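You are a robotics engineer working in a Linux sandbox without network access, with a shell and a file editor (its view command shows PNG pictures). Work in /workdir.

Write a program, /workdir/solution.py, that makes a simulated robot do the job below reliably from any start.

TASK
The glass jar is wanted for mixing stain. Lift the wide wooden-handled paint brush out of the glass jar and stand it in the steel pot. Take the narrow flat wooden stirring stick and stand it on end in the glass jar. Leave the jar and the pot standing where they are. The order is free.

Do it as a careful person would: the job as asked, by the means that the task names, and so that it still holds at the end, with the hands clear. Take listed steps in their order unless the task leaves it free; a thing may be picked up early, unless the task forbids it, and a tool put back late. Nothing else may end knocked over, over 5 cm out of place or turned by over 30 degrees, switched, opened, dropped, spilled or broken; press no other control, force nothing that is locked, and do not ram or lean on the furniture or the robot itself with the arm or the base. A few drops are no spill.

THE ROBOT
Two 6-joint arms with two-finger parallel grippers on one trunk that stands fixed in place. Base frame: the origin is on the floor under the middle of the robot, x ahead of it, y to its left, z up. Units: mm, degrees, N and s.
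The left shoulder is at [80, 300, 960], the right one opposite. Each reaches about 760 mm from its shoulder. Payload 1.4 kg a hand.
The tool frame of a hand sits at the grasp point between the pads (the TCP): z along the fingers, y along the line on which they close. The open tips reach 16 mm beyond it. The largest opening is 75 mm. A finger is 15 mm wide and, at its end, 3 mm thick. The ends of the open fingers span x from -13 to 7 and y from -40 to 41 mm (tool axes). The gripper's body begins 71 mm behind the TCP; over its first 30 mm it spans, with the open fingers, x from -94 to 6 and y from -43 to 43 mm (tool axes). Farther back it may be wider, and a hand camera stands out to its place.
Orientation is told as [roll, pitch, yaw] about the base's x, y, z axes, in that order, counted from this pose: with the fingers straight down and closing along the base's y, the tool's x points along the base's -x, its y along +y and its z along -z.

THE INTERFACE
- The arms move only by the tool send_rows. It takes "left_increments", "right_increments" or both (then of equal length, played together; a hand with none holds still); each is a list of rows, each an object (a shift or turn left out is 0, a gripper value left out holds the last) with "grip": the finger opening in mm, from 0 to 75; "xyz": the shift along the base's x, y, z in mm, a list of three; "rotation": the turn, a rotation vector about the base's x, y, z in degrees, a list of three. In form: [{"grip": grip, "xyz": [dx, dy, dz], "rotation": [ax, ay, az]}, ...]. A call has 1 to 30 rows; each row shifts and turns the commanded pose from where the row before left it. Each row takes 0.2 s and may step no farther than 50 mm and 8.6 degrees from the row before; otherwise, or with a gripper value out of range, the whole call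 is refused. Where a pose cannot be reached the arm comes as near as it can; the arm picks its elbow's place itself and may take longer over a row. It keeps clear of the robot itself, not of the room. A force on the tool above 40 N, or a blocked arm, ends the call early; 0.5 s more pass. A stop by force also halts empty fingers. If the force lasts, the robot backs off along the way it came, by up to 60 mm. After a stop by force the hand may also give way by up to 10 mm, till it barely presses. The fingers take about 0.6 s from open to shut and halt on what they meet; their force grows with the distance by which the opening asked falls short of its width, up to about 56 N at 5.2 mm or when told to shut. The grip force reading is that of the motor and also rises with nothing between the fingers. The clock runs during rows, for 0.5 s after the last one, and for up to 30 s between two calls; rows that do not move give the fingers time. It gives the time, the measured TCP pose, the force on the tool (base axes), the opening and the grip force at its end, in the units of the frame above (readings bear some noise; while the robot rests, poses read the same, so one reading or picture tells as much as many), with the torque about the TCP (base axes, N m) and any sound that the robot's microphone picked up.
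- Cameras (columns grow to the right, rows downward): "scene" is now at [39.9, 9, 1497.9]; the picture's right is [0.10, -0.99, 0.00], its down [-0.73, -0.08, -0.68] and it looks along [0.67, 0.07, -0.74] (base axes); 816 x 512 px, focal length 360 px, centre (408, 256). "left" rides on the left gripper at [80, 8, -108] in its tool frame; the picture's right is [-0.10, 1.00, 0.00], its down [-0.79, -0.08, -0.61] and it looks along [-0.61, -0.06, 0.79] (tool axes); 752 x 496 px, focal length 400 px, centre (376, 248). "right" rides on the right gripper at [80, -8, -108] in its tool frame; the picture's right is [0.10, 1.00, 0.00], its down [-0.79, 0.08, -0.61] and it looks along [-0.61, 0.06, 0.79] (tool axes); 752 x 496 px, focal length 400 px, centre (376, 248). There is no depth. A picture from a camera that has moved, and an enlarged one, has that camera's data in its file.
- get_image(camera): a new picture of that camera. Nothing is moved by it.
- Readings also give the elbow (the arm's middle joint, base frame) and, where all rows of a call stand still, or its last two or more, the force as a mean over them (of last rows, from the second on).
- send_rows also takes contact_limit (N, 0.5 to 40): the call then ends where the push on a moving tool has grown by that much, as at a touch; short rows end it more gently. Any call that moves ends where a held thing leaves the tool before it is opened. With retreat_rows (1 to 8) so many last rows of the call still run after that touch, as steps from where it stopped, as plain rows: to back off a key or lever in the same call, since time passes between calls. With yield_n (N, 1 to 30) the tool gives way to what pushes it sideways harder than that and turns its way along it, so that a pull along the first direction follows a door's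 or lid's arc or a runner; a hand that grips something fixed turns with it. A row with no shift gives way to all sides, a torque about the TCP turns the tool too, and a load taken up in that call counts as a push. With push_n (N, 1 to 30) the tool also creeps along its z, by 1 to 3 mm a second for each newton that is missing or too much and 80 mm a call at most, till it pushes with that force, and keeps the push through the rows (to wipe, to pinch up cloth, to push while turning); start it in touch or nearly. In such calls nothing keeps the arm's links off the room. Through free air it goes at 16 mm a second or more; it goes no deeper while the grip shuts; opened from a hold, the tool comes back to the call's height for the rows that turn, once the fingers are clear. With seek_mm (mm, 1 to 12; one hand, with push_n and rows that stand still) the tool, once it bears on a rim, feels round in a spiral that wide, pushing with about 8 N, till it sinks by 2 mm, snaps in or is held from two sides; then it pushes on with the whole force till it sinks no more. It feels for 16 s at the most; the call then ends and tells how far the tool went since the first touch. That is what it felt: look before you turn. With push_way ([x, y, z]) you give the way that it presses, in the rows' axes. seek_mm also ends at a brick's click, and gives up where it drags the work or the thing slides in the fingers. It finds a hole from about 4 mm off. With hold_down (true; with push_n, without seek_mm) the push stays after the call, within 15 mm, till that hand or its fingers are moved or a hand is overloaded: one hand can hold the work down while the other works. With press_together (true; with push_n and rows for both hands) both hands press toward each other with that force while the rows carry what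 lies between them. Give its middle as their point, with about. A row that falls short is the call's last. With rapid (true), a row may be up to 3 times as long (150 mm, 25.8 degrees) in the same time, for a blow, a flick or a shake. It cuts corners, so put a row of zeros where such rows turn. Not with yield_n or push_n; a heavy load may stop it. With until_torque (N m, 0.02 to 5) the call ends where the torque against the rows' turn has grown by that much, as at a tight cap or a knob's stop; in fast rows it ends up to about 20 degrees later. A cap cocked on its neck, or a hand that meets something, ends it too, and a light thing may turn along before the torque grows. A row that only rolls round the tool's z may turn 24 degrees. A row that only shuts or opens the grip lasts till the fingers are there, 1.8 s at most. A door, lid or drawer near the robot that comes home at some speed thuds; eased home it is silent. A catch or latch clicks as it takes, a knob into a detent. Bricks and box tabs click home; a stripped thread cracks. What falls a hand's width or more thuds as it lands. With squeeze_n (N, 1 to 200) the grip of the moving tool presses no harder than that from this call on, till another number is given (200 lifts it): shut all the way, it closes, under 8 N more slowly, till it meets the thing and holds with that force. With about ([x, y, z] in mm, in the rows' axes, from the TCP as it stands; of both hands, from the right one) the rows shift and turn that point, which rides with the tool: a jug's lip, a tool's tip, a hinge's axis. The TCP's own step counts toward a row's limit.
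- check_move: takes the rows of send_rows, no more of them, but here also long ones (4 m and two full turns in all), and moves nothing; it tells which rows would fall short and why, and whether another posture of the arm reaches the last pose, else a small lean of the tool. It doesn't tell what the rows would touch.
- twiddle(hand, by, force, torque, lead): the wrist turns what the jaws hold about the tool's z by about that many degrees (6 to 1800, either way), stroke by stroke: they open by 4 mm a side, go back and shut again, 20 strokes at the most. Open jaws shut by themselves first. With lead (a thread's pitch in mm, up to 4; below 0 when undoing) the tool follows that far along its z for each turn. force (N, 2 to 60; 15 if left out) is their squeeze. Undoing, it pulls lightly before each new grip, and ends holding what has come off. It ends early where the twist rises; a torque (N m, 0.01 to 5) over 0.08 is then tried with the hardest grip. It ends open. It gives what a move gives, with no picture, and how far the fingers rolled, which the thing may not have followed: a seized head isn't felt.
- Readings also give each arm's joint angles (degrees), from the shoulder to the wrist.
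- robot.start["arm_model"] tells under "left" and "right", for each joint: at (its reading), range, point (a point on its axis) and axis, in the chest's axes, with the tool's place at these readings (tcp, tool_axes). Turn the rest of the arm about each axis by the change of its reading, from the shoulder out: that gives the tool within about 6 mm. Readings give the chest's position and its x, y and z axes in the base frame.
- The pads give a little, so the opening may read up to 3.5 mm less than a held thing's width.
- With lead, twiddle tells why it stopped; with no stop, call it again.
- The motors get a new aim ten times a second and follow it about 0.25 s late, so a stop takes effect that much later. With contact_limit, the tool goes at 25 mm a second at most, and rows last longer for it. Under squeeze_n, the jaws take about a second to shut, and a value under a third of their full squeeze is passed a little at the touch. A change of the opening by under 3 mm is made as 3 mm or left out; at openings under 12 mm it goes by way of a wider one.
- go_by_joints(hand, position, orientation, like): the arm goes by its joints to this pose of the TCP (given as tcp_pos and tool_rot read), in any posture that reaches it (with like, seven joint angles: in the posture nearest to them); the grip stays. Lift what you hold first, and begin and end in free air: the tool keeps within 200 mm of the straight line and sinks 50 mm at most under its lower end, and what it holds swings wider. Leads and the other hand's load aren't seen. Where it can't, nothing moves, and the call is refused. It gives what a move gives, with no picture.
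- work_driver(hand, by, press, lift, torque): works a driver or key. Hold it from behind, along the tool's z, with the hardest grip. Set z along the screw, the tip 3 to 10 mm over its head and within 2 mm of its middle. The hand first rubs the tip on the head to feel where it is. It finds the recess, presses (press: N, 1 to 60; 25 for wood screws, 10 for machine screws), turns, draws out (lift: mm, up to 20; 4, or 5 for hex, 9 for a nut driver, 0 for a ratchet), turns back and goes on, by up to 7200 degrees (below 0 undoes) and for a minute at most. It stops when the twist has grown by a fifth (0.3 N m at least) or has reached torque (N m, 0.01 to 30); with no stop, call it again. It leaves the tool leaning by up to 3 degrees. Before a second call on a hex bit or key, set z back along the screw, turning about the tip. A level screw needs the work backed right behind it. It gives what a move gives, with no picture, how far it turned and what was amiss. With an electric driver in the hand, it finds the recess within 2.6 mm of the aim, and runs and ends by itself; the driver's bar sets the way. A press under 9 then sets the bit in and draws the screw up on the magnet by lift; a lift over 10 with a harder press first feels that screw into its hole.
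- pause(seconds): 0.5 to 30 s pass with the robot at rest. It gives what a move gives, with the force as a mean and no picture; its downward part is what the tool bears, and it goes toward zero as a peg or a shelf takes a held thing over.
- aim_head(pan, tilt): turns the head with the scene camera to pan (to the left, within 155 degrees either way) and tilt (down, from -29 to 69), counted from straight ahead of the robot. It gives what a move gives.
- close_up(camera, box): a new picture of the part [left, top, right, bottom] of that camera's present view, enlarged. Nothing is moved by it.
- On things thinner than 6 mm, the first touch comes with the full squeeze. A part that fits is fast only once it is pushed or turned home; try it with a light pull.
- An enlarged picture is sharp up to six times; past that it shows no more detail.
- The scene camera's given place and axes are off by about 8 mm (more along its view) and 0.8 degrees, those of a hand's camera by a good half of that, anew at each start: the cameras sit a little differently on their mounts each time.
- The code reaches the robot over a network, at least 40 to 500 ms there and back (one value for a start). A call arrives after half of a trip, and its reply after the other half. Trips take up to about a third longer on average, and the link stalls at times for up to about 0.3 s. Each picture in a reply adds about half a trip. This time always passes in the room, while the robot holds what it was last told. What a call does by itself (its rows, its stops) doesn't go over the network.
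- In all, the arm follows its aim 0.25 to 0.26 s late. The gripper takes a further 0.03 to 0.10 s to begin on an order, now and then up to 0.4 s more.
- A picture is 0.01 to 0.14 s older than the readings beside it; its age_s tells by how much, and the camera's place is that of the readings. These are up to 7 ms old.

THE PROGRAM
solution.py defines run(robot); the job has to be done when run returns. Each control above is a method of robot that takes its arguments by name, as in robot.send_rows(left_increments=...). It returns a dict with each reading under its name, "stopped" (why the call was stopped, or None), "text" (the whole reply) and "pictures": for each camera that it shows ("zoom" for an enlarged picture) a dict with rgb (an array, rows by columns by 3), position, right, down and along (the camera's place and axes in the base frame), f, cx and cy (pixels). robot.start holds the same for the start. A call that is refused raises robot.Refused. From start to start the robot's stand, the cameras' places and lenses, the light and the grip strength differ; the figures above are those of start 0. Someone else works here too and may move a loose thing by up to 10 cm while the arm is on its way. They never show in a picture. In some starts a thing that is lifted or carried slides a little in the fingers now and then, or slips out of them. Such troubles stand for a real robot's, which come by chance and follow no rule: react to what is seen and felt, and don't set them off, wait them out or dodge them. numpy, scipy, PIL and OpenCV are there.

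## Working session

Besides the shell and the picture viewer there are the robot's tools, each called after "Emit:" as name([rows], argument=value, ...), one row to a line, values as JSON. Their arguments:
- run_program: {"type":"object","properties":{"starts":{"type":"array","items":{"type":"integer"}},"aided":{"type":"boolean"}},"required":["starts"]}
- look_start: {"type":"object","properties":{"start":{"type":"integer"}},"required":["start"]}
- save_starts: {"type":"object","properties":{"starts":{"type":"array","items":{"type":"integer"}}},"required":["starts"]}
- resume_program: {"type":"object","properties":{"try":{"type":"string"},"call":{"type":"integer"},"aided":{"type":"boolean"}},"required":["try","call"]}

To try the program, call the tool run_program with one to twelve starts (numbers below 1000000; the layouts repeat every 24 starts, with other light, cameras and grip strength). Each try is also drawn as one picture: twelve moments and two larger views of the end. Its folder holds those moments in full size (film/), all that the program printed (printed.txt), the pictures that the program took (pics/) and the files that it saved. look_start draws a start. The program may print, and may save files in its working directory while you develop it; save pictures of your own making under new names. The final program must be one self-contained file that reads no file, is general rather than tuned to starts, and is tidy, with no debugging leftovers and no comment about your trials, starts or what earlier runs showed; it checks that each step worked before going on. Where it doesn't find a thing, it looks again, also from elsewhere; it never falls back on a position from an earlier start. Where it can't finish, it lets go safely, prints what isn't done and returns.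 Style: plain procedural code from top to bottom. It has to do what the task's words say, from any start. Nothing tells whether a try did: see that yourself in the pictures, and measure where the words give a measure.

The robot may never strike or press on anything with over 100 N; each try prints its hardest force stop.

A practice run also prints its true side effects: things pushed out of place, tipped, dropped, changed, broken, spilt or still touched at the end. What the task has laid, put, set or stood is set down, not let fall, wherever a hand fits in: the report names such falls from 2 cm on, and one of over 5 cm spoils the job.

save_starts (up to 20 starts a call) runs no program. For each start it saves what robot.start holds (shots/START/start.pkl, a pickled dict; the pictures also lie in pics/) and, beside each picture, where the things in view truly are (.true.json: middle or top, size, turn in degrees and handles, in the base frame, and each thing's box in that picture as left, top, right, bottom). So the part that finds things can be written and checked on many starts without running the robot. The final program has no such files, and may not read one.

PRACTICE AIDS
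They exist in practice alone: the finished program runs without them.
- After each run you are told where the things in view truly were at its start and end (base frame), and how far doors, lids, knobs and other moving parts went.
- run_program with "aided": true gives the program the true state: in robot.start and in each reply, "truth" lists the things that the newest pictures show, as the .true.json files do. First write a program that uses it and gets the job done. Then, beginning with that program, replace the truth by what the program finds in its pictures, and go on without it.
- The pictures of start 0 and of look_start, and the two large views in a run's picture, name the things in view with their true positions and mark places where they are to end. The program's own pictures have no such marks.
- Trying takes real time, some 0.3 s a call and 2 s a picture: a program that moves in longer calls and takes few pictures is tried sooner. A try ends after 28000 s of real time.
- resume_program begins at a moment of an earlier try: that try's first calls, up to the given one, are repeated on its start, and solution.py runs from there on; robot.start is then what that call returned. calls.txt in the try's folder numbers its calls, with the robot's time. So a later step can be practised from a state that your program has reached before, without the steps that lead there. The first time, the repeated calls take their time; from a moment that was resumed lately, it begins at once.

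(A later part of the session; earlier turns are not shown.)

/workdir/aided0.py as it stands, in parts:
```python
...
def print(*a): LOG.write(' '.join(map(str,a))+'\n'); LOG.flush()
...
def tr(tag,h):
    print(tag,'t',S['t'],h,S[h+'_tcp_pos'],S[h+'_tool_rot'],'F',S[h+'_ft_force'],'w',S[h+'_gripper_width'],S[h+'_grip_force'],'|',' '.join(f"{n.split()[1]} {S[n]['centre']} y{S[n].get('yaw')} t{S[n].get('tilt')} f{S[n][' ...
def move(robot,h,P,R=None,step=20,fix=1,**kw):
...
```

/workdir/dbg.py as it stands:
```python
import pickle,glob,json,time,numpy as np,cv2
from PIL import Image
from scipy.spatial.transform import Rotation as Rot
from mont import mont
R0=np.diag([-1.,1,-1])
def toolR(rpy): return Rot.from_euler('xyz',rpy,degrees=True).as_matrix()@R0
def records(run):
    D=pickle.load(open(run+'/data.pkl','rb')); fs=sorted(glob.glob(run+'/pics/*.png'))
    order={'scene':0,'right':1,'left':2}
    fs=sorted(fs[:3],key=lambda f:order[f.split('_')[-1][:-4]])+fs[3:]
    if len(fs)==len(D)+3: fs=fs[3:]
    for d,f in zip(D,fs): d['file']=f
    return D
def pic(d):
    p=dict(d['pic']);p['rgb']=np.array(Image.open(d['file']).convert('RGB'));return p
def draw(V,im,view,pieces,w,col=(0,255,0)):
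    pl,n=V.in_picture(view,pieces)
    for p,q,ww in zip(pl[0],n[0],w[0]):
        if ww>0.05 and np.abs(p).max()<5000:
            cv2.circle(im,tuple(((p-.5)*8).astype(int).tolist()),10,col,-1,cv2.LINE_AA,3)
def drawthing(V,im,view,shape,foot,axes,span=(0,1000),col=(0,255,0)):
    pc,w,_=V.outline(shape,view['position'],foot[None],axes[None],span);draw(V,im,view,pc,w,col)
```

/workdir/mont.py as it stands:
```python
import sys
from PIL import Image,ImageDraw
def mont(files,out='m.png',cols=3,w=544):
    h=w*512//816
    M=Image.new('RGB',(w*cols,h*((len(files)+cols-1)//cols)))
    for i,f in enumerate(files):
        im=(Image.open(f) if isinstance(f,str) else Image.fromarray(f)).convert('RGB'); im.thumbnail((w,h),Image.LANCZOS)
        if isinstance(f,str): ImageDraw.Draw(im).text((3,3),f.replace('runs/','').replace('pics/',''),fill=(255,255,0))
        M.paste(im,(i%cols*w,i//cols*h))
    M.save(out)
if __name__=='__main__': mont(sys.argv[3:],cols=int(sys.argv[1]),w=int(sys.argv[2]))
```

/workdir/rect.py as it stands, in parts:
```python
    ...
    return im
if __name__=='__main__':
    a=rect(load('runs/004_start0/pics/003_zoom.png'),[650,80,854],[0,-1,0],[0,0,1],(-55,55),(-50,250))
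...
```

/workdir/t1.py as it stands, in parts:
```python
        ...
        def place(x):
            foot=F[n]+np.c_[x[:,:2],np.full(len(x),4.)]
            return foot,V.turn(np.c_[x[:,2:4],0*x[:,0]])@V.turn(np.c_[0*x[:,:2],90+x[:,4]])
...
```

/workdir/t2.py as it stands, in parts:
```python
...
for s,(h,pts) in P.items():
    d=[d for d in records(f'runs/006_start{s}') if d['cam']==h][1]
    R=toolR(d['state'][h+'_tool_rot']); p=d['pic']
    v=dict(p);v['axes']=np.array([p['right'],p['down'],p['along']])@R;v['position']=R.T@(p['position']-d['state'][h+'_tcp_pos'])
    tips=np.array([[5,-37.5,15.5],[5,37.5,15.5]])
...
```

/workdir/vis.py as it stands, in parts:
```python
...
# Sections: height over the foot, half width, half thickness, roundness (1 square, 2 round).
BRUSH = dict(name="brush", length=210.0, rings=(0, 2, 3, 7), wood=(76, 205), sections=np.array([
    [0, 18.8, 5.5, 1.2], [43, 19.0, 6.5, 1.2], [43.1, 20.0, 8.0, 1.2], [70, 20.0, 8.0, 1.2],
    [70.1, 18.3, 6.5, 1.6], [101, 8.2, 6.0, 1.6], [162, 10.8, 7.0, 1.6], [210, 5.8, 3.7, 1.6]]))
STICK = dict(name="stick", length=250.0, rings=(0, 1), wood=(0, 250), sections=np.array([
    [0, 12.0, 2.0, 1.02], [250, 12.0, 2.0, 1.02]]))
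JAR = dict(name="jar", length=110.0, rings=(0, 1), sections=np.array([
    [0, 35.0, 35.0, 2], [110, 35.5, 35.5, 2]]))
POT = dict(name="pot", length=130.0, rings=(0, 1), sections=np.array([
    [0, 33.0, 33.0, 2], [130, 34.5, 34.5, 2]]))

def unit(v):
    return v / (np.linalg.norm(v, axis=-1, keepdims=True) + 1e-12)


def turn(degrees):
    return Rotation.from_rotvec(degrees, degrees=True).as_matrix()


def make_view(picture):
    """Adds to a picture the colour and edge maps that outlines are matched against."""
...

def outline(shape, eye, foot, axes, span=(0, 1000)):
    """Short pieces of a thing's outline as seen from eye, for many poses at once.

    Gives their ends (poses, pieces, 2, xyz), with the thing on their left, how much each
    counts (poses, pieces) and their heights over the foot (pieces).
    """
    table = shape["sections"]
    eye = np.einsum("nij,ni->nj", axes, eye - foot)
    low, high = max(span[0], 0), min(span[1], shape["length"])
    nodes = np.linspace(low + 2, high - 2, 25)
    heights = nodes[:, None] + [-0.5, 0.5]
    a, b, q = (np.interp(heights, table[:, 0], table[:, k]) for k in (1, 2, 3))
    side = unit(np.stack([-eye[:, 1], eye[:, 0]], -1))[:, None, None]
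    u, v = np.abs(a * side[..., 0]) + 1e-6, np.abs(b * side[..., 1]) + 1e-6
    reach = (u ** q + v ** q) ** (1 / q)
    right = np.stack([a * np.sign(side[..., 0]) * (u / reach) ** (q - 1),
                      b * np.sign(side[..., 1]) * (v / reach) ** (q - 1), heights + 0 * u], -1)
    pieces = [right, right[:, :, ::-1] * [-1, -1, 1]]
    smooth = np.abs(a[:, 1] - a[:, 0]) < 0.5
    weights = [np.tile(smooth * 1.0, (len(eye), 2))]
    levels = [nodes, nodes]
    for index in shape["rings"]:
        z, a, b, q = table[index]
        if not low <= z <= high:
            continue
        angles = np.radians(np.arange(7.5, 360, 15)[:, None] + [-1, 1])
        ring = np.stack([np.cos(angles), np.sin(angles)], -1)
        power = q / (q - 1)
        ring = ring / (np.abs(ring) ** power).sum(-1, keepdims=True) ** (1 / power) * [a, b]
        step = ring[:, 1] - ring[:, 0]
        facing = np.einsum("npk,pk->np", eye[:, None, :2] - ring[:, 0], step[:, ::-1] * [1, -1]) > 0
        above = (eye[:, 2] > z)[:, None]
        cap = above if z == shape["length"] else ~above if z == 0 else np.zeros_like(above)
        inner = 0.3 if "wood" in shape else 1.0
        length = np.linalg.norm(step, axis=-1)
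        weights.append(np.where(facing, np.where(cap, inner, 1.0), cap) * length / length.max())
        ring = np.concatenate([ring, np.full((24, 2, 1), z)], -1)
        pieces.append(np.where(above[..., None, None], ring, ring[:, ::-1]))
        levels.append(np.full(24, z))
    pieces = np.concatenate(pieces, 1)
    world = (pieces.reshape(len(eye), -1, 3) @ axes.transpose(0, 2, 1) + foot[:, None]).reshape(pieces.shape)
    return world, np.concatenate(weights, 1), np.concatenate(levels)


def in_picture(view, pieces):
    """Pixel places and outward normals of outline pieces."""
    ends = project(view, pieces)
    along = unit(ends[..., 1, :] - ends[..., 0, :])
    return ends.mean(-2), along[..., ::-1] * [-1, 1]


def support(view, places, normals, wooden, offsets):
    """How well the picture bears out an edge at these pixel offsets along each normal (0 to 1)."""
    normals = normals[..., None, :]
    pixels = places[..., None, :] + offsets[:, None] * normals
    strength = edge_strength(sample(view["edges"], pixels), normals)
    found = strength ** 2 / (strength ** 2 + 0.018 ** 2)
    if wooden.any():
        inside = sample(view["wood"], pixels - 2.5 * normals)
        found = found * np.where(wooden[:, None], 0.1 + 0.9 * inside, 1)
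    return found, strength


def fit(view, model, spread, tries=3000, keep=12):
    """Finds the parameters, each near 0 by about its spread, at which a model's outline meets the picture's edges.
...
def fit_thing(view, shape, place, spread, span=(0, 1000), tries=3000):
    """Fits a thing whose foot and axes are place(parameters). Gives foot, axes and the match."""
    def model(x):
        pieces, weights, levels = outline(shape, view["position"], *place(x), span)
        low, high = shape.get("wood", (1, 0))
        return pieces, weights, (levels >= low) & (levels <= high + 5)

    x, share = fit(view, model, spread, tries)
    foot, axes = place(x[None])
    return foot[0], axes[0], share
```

```bash
cd /workdir; python3 - <<'E'
s=open('vis.py').read()
a=s.index('def outline(');b=s.index('def in_picture')
s=s[:a]+'''def outline(shape, eye, foot, axes, span=(0, 1000)):
    """Short pieces of a thing's outline as seen from eye, for many poses at once.

    Gives their ends (poses, pieces, 2, xyz), with the thing on their left, how much each
    counts and whether it borders on wood (both poses, pieces).
    """
    table = shape["sections"]
    eye = np.einsum("nij,ni->nj", axes, eye - foot)
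    low, high = max(span[0], 0), min(span[1], shape["length"])
    heights = np.linspace(low + 2, high - 2, 25)[:, None] + [-0.5, 0.5]
    a, b, q = (np.interp(heights, table[:, 0], table[:, k]) for k in (1, 2, 3))
    side = unit(np.stack([-eye[:, 1], eye[:, 0]], -1))[:, None, None]
    u, v = np.abs(a * side[..., 0]) + 1e-6, np.abs(b * side[..., 1]) + 1e-6
    reach = (u ** q + v ** q) ** (1 / q)
    right = np.stack([a * np.sign(side[..., 0]) * (u / reach) ** (q - 1),
                      b * np.sign(side[..., 1]) * (v / reach) ** (q - 1), heights + 0 * u], -1)
    pieces = [right, right[:, :, ::-1] * [-1, -1, 1]]
    weights = [np.tile(1.0 * (np.abs(a[:, 1] - a[:, 0]) < 0.5), (len(eye), 2))]
    wooden = [np.tile(heights[:, 0] > shape["wood_from"], (len(eye), 2))]
    for z, a, b, q in table[list(shape["rings"])]:
        if not low <= z <= high:
            continue
        angles = np.radians(np.arange(7.5, 360, 15)[:, None] + [-1, 1])
        ring = np.stack([np.cos(angles), np.sin(angles)], -1)
        power = q / (q - 1)
        ring = ring / (np.abs(ring) ** power).sum(-1, keepdims=True) ** (1 / power) * [a, b]
        step = ring[:, 1] - ring[:, 0]
        facing = np.einsum("npk,pk->np", eye[:, None, :2] - ring[:, 0], step[:, ::-1] * [1, -1]) > 0
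        above = (eye[:, 2] > z)[:, None]
        end_seen = np.where(above, z == shape["length"], z == 0)
        weights.append((facing | end_seen) * np.minimum(2 * np.linalg.norm(step, axis=-1), 1))
        wooden.append(facing & (z > shape["wood_from"]))
        ring = np.concatenate([ring, np.full((24, 2, 1), z)], -1)
        pieces.append(np.where((above ^ end_seen)[..., None, None] ^ facing[..., None, None] ^ (z == 0), ring[:, ::-1], ring))
    pieces = np.concatenate(pieces, 1)
    world = (pieces.reshape(len(eye), -1, 3) @ axes.transpose(0, 2, 1) + foot[:, None]).reshape(pieces.shape)
    return world, np.concatenate(weights, 1), np.concatenate(wooden, 1)


def finger_outline(opening):
    """Pieces of both fingers' outlines in tool axes."""
    pieces = []
    for start, end, count in FINGER_EDGES:
        shares = (np.arange(count)[:, None, None] + [[0.45], [0.55]]) / count
        pieces.append(FINGER[start] + shares * (FINGER[end] - FINGER[start]) + [0, opening / 2, 0])
    pieces = np.concatenate(pieces)
    return np.concatenate([pieces, pieces * [1, -1, 1]])


'''+s[b:]
# near side of a ring: the body lies below it, except at the foot
s=s.replace("pieces.append(np.where((above ^ end_seen)[..., None, None] ^ facing[..., None, None] ^ (z == 0), ring[:, ::-1], ring))","pieces.append(np.broadcast_to(ring if z == 0 else ring[:, ::-1], (len(eye), 24, 2, 3)))")
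s=s.replace("wood=(76, 205)","wood_from=76").replace("wood=(0, 250)","wood_from=-1").replace('length=110.0,','length=110.0, wood_from=999,').replace('length=130.0,','length=130.0, wood_from=999,')
s=s.replace("np.where(wooden[:, None],","np.where(wooden[..., None],")
a=s.index('    def model(x):\n        pieces, weights, levels');b=s.index('    foot, axes = place(x[None])')
s=s[:a]+'    x, share = fit(view, lambda x: outline(shape, view["position"], *place(x), span), spread, tries)\n'+s[b:]
s=s.replace("\n\ndef unit(",'''
# Corners of one finger in tool axes, with its pad at y = 0, and the edges between them (from, to, pieces).
FINGER = np.array([[5, 0, 15.5], [-6.5, 0, 15.8], [-47, 0, -41], [13, 0, -60], [5, 2.3, 15.3], [8, 7, -15], [12, 19, -53.]])
FINGER_EDGES = ((0, 1, 4), (1, 2, 8), (0, 3, 8), (0, 4, 3), (4, 5, 8), (5, 6, 8))


def unit(''',1)
s+='''

def in_tool_axes(view, tcp, axes):
    return dict(view, position=(view["position"] - tcp) @ axes, axes=view["axes"] @ axes)


def fit_fingers(view, opening):
    """The shift of a hand camera, in tool axes, that puts the fingers where the picture shows them."""
    pieces = finger_outline(opening)

    def model(x):
        ones = np.ones((len(x), len(pieces)))
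        return pieces - x[:, None, None], ones, ones < 0

    return fit(view, model, [6, 6, 7])
'''
open('vis.py','w').write(s)
E
cat > calib.py <<'E'
from dbg import *
import vis as V
from scipy.optimize import least_squares
def edges(view,pieces,w,wood,win=2.0):
    pl,n=V.in_picture(view,pieces); off=np.arange(-2.5,2.51,.125)*win
    f,st=V.support(view,pl,n,wood,off)
    pull=f*(st/(st.max(-1,keepdims=True)+1e-9))**4*np.exp(-.5*(off/win)**2)
    m=(pull*off).sum(-1)/(pull.sum(-1)+1e-9)
    H,W=view['wood'].shape
    return pl+m[...,None]*n,n,np.sqrt(w*pull.max(-1)*((pl>4)&(pl<[W-4,H-4])).all(-1))
def joint(items,setg,g,gs,rounds=3):
    # items: dict(view, model(x)->pieces,w,wood, x, spread)
    g0=g.copy()
    for r in range(rounds):
        setg(g); obs=[edges(it['view'],*it['model'](it['x'][None])) for it in items]
        def res(it,o,x): return (((V.in_picture(it['view'],it['model'](x[None])[0])[0]-o[0])*o[1]).sum(-1)*o[2]).ravel()
        for k in range(2):
            setg(g); r0=[res(it,o,it['x']) for it,o in zip(items,obs)]
            Jx=[np.stack([(res(it,o,it['x']+1e-3*e)-r)/1e-3 for e in np.eye(len(it['x']))],1) for it,o,r in zip(items,obs,r0)]
            Jg=[]
            for e in np.eye(len(g)):
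                setg(g+1e-3*e); Jg.append([(res(it,o,it['x'])-r)/1e-3 for it,o,r in zip(items,obs,r0)])
            H=np.diag(1/gs**2);b=-(g-g0)/gs**2;keep=[]
            for i,it in enumerate(items):
                w=1/(1+(r0[i]/.8)**2);A=Jx[i];B=np.stack([j[i] for j in Jg],1);sp=np.array(it['spread'],float)
                Hx=np.linalg.inv(A.T*w@A+np.diag(1/sp**2));bx=-A.T*w@r0[i]-it['x']/sp**2;C=A.T*w@B
                H+=B.T*w@B-C.T@Hx@C;b+=-B.T*w@r0[i]-C.T@Hx@bx;keep.append((Hx,bx,C))
            dg=np.linalg.solve(H,b);g=g+dg
            for it,(Hx,bx,C) in zip(items,keep): it['x']=it['x']+Hx@(bx-C@dg)
        print('rms',np.sqrt(np.mean(np.concatenate(r0)**2)).round(2))
    setg(g);return g
def handview(d):
    h=d['cam'];return V.in_tool_axes(V.make_view(pic(d)),np.array(d['state'][h+'_tcp_pos']),toolR(d['state'][h+'_tool_rot']))
if __name__=='__main__':
    items=[]
    for s in range(1,9):
        D=records(f'runs/006_start{s}')
        for h in('left','right'):
            for d in [d for d in D if d['cam']==h][:2]:
                v=handview(d);op=d['state'][h+'_gripper_width'];x,sc=V.fit_fingers(v,op)
                def model(x,op=op):
                    p=V.finger_outline(op);o=np.ones((len(x),len(p)));return p-x[:,None,None],o,o<0
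                items.append(dict(view=v,model=model,x=x,spread=[5,5,5],sc=sc,tag=(s,h)))
    gs=np.full((7,3),2.);gs[0]=.01;gs[1:4,1]=.01
    def setg(g): V.FINGER=g.reshape(7,3)
    g=joint(items,setg,V.FINGER.ravel().copy(),gs.ravel(),5); print(g.reshape(7,3).round(1).tolist())
    ims=[]
    for k,it in enumerate(items):
        x,sc=V.fit_fingers(it['view'],75)
        print(it['tag'] if k%2==0 else '',x.round(1),round(sc,2),end='\n' if k%4==3 else ' ')
        if k%9==0:
            im=it['view']['rgb'].copy();draw(V,im,it['view'],*it['model'](x[None])[:2]);ims.append(im)
    mont(ims,cols=2,w=700)
E
python3 calib.py
```

```text
rms 0.63
rms 0.66
rms 0.66
rms 0.66
rms 0.65
[[5.0, -0.0, 15.5], [-8.0, -0.0, 13.7], [-45.8, 0.0, -41.8], [11.8, 0.0, -60.1], [7.3, 1.6, 12.9], [7.7, 6.2, -14.3], [8.1, 21.5, -52.0]]
(1, 'left') [-4.9 -4.9  9.2] 0.94  [-4.  -5.   9.2] 0.9 (1, 'right') [1.9 4.  0. ] 0.96  [2.2 4.6 0.7] 0.9
(2, 'left') [-1.  -0.2  3.8] 0.92  [-0.4  0.1  3.6] 0.93 (2, 'right') [ 1.3  1.2 -5.3] 0.95  [ 0.3  1.4 -5.5] 0.95
(3, 'left') [-6.8  1.6  2.8] 0.95  [-6.5  1.2  2. ] 0.92 (3, 'right') [-12.   -2.6   7.2] 0.95  [-13.1  -1.8   5.9] 0.92
(4, 'left') [-4.3  0.9  2.5] 0.89  [-3.1  0.5  2.9] 0.89 (4, 'right') [-1.4 -1.  -4.5] 0.9  [-1.  -1.8 -3.4] 0.91
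(5, 'left') [ 4.2  6.  -5.7] 0.93  [ 4.6  5.9 -5.9] 0.9 (5, 'right') [ 5.2 -5.4 -0.8] 0.94  [ 4.  -5.1 -1.3] 0.92
(6, 'left') [-0.9  1.4 -2.1] 0.92  [ 0.2  1.6 -2. ] 0.9 (6, 'right') [-4.2 -1.3 -0.9] 0.95  [-4.3 -1.2  0.2] 0.94
(7, 'left') [ 0.9 -3.5 -0.1] 0.88  [ 0.2 -3.4 -1.5] 0.9 (7, 'right') [ 0.5 -0.5  1. ] 0.92  [ 0.9 -0.9  2. ] 0.91
(8, 'left') [-8.2  3.3  6. ] 0.9  [-7.4  3.2  5.5] 0.93 (8, 'right') [ 1.6 -3.4 -4.6] 0.91  [ 0.2 -2.8 -4.9] 0.92
```

View /workdir/m.png

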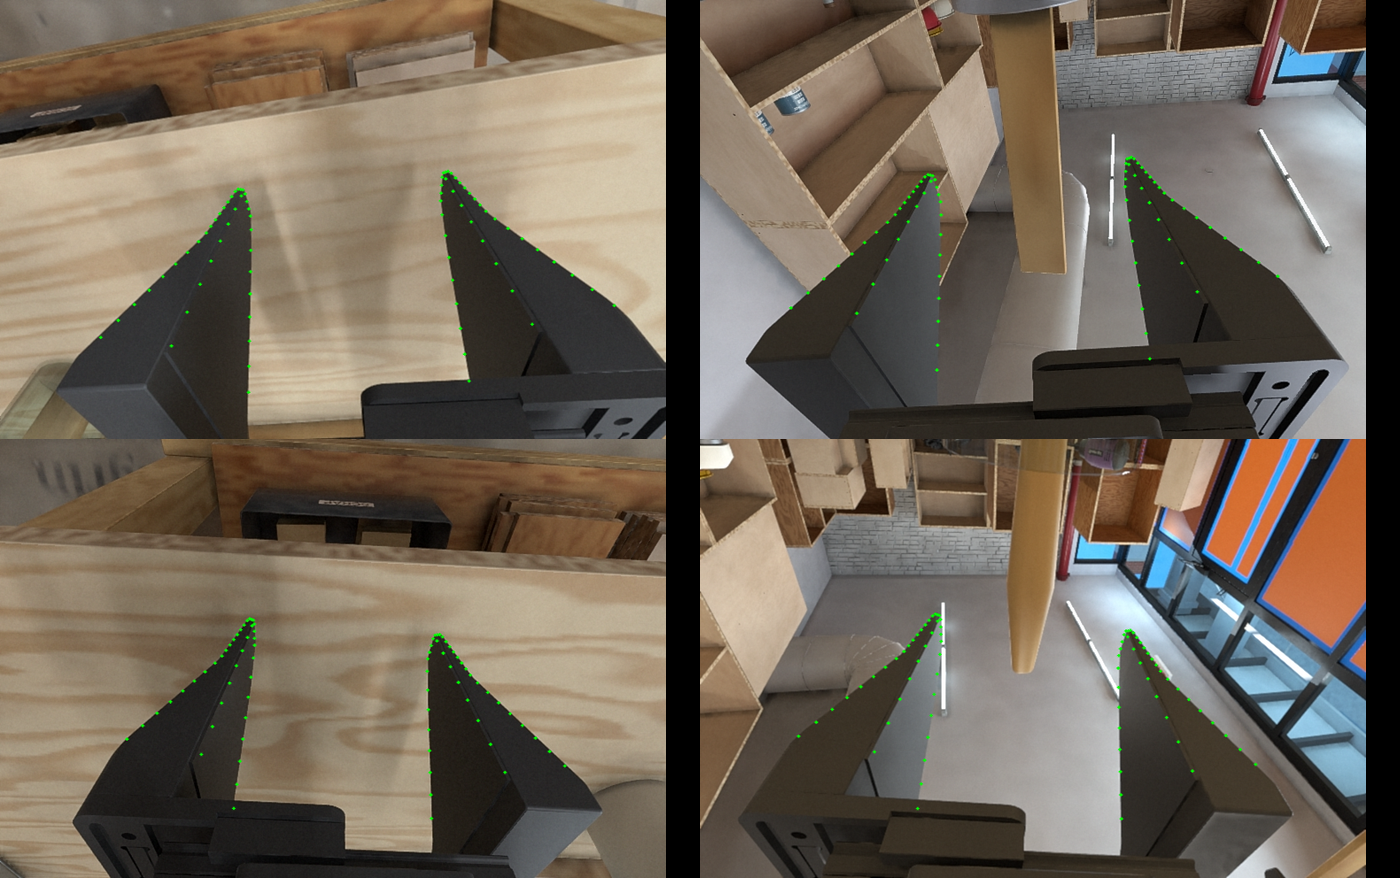

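```bash
cd /workdir; python3 - <<'E'
s=open('vis.py').read()
import re
s=re.sub(r"FINGER = np.array\(.*\n","FINGER = np.array([[5, 0, 15.5], [-8, 0, 13.7], [-45.8, 0, -41.8], [11.8, 0, -60.1],\n                   [7.3, 1.6, 12.9], [7.7, 6.2, -14.3], [8.1, 21.5, -52]])\n",s)
open('vis.py','w').write(s)
E
cat > calib2.py <<'E'
from calib import *
I=np.eye(3)
def item(v,sh,place,spread,span=(0,999)):
    model=lambda x:V.outline(sh,v['position'],*place(x),span)
    x,sc=V.fit(v,model,spread);return dict(view=v,model=model,x=x,spread=spread,sc=sc,place=place)
J=[];P=[];B=[];S=[]
for s in range(1,9):
    D=records(f'runs/006_start{s}')
    Z=[d for d in D if d['cam']=='zoom']
    for k,d in enumerate(Z[:3]):
        v=V.make_view(pic(d))
        for L,sh,n in((J,V.JAR,'brush jar'),(P,V.POT,'stick pot')):
            c=np.r_[d['state'][n]['centre'][:2],850]
            L.append(item(v,sh,lambda x,c=c:(c+x,np.tile(I,(len(x),1,1))),[15,15,5]))
        if k==0:
            c=J[-1]['place'](J[-1]['x'][None])[0][0]+[0,0,4]
            B.append(item(v,V.BRUSH,lambda x,c=c:(c+x[:,:3],V.turn(x[:,3:])@V.turn([0,0,90])),[1.5,1.5,1,1,1,2]))
        if k==1 and s not in(2,3):
            c=np.array(d['state']['stain brush']['centre'])+P[-1]['x']
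            B.append(item(v,V.BRUSH,lambda x,c=c:(c+x[:,:3]-105*V.turn(x[:,3:])[:,:,2],V.turn(x[:,3:])@V.turn([0,0,100])),[5,5,2,3,3,5],(0,125)))
    cal=V.fit_fingers(handview([d for d in D if d['cam']=='right'][0]),75)[0]
    for d in [d for d in D if d['cam']=='right'][1:3]:
        v=handview(d);v['position']=v['position']+cal
        R=toolR(d['state']['right_tool_rot']);c=R.T@(np.array(d['state']['stain brush']['centre'])+[0,0,65]-d['state']['right_tcp_pos'])
        def place(x,c=c,R=R):
            A=V.turn(x[:,3:])@R.T@V.turn([0,0,90]);return c+x[:,:3]-170*A[:,:,2],A
        B.append(item(v,V.BRUSH,place,[8,8,8,3,3,3],(60,999)));print(s,B[-1]['x'].round(1),round(B[-1]['sc'],2))
for L,sh in((J,V.JAR),(P,V.POT)):
    def setg(g): sh['sections'][:,1]=sh['sections'][:,2]=g
    print(sh['name'],joint(L,setg,sh['sections'][:,1].copy(),np.array([2,2.])).round(1),np.round([i['sc'] for i in L],2),np.round([i['x'][2] for i in L]))
T=V.BRUSH['sections']
def setg(g):
    T[:,1:]=g[:24].reshape(8,3);T[1:7,0]=[g[24],g[24]+.1,g[25],g[25]+.1,g[26],g[27]]
gs=np.tile([1,1,.1],(8,1));gs[2:4]=.02
joint(B,setg,np.r_[T[:,1:].ravel(),43,70,101,162],np.r_[gs.ravel(),2,2,3,3],5);print(T.round(2).tolist())
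ims=[]
for it in B[:4]+B[7:9]:
    im=it['view']['rgb'].copy();draw(V,im,it['view'],*it['model'](it['x'][None])[:2]);ims.append(im)
print(np.array([i['x'] for i in B if i['spread'][0]==8]).round(1)[::2].tolist());print(np.array([i['x'] for i in B if i['spread'][0]==8]).round(1)[1::2].tolist())
mont(ims,cols=3,w=600)
E
python3 calib2.py
```

```text
1 [-19.2   3.4  -1.6  -0.   -0.2  -0.4] 0.73
1 [-12.6   3.7  -5.    0.1  -0.4   0.1] 0.64
2 [ 3.7  0.   3.4  0.   0.8 -8.8] 0.36
2 [ 2.4 -0.9  8.6 -0.1  0.2 -7.9] 0.38
3 [-0.3 -3.1  7.3  0.2  0.1 -1.1] 0.72
3 [-3.3 -4.4  8.9  0.2  1.5 -1. ] 0.67
4 [ 4.  -2.8 23.3  0.5 -0.4  3.2] 0.85
4 [ 3.3 -3.2 19.7  0.6 -0.6  3.3] 0.74
5 [-5.3 -1.1 14.2  0.5 -1.6 -2.6] 0.83
5 [-4.  -1.1 11.8  0.3 -1.8 -2.2] 0.74
6 [-1.9 -2.9 14.3  0.4 -0.9  0.9] 0.74
6 [-3.2 -3.3 13.1  0.2 -1.2  1.2] 0.68
7 [-7.6 -1.2 12.8  0.3 -2.8 -0.5] 0.92
7 [-6.8 -2.3 10.6 -0.  -1.8 -0.4] 0.82
8 [-14.9  -0.7   4.2   0.1  -0.8   0.6] 0.85
8 [-15.7  -2.1   5.6  -0.1  -0.9   1. ] 0.81
rms 0.66
rms 0.67
rms 0.67
jar [33.5 35.3] [0.78 0.8  0.74 0.7  0.73 0.7  0.73 0.78 0.68 0.75 0.81 0.78 0.79 0.8
 0.75 0.7  0.78 0.73 0.76 0.8  0.77 0.77 0.78 0.76] [  7.   3.  -0. -12. -12. -13.  -0.  -4.  -6.   1.  -2.  -2.   2.  -4.
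  -4.  -4.  -8. -12.  12.   9.   9.   0.  -7.  -6.]
rms 0.68
rms 0.7
rms 0.71
pot [32.9 33.5] [0.77 0.75 0.74 0.72 0.74 0.74 0.73 0.77 0.77 0.8  0.75 0.75 0.76 0.75
 0.76 0.78 0.69 0.73 0.76 0.77 0.77 0.78 0.76 0.79] [ 3.  5.  4. -4. -6. -6. -7. -6. -6.  0. -0. -1. -1. -1. -1. -3. -2. -3.
 12. 11. 10. -3. -3. -4.]
rms 0.38
rms 0.35
rms 0.35
rms 0.36
rms 0.36
[[0.0, 19.15, 5.87, 1.31], [44.11, 19.05, 7.03, 1.12], [44.21, 19.99, 8.0, 1.22], [72.7, 20.0, 8.0, 1.22], [72.8, 18.72, 7.03, 1.55], [98.63, 8.02, 6.0, 1.61], [160.43, 10.77, 5.58, 1.69], [210.0, 5.49, 5.0, 1.52]]
[[-20.2, 3.6, -5.9, 0.3, -1.5, -0.8], [2.2, 1.4, -3.6, 0.2, 1.4, -9.7], [-2.1, -3.1, 5.7, 0.2, 0.3, -1.2], [5.9, -2.9, 20.8, 0.4, -0.2, 3.2], [-4.2, -1.2, 12.5, 1.0, -1.9, -2.5], [-1.9, -3.0, 13.2, 0.7, -0.6, 0.9], [-7.8, -1.3, 11.9, 0.5, -0.8, -0.7], [-15.3, -0.7, 0.4, 0.4, -1.2, 0.7]]
[[-15.6, 3.9, -8.6, 0.8, -0.8, -0.5], [2.7, -0.5, 4.9, 0.2, 0.9, -8.1], [-4.2, -4.3, 6.5, 0.2, 1.1, -1.3], [5.4, -3.4, 17.2, 0.9, 0.2, 3.3], [-5.7, -1.1, 10.2, 0.3, -0.6, -2.4], [-2.9, -3.5, 11.8, -0.0, -1.2, 1.2], [-6.9, -2.3, 8.5, 0.0, -1.4, -0.4], [-16.3, -2.1, 2.3, -0.2, -1.9, 0.8]]
```

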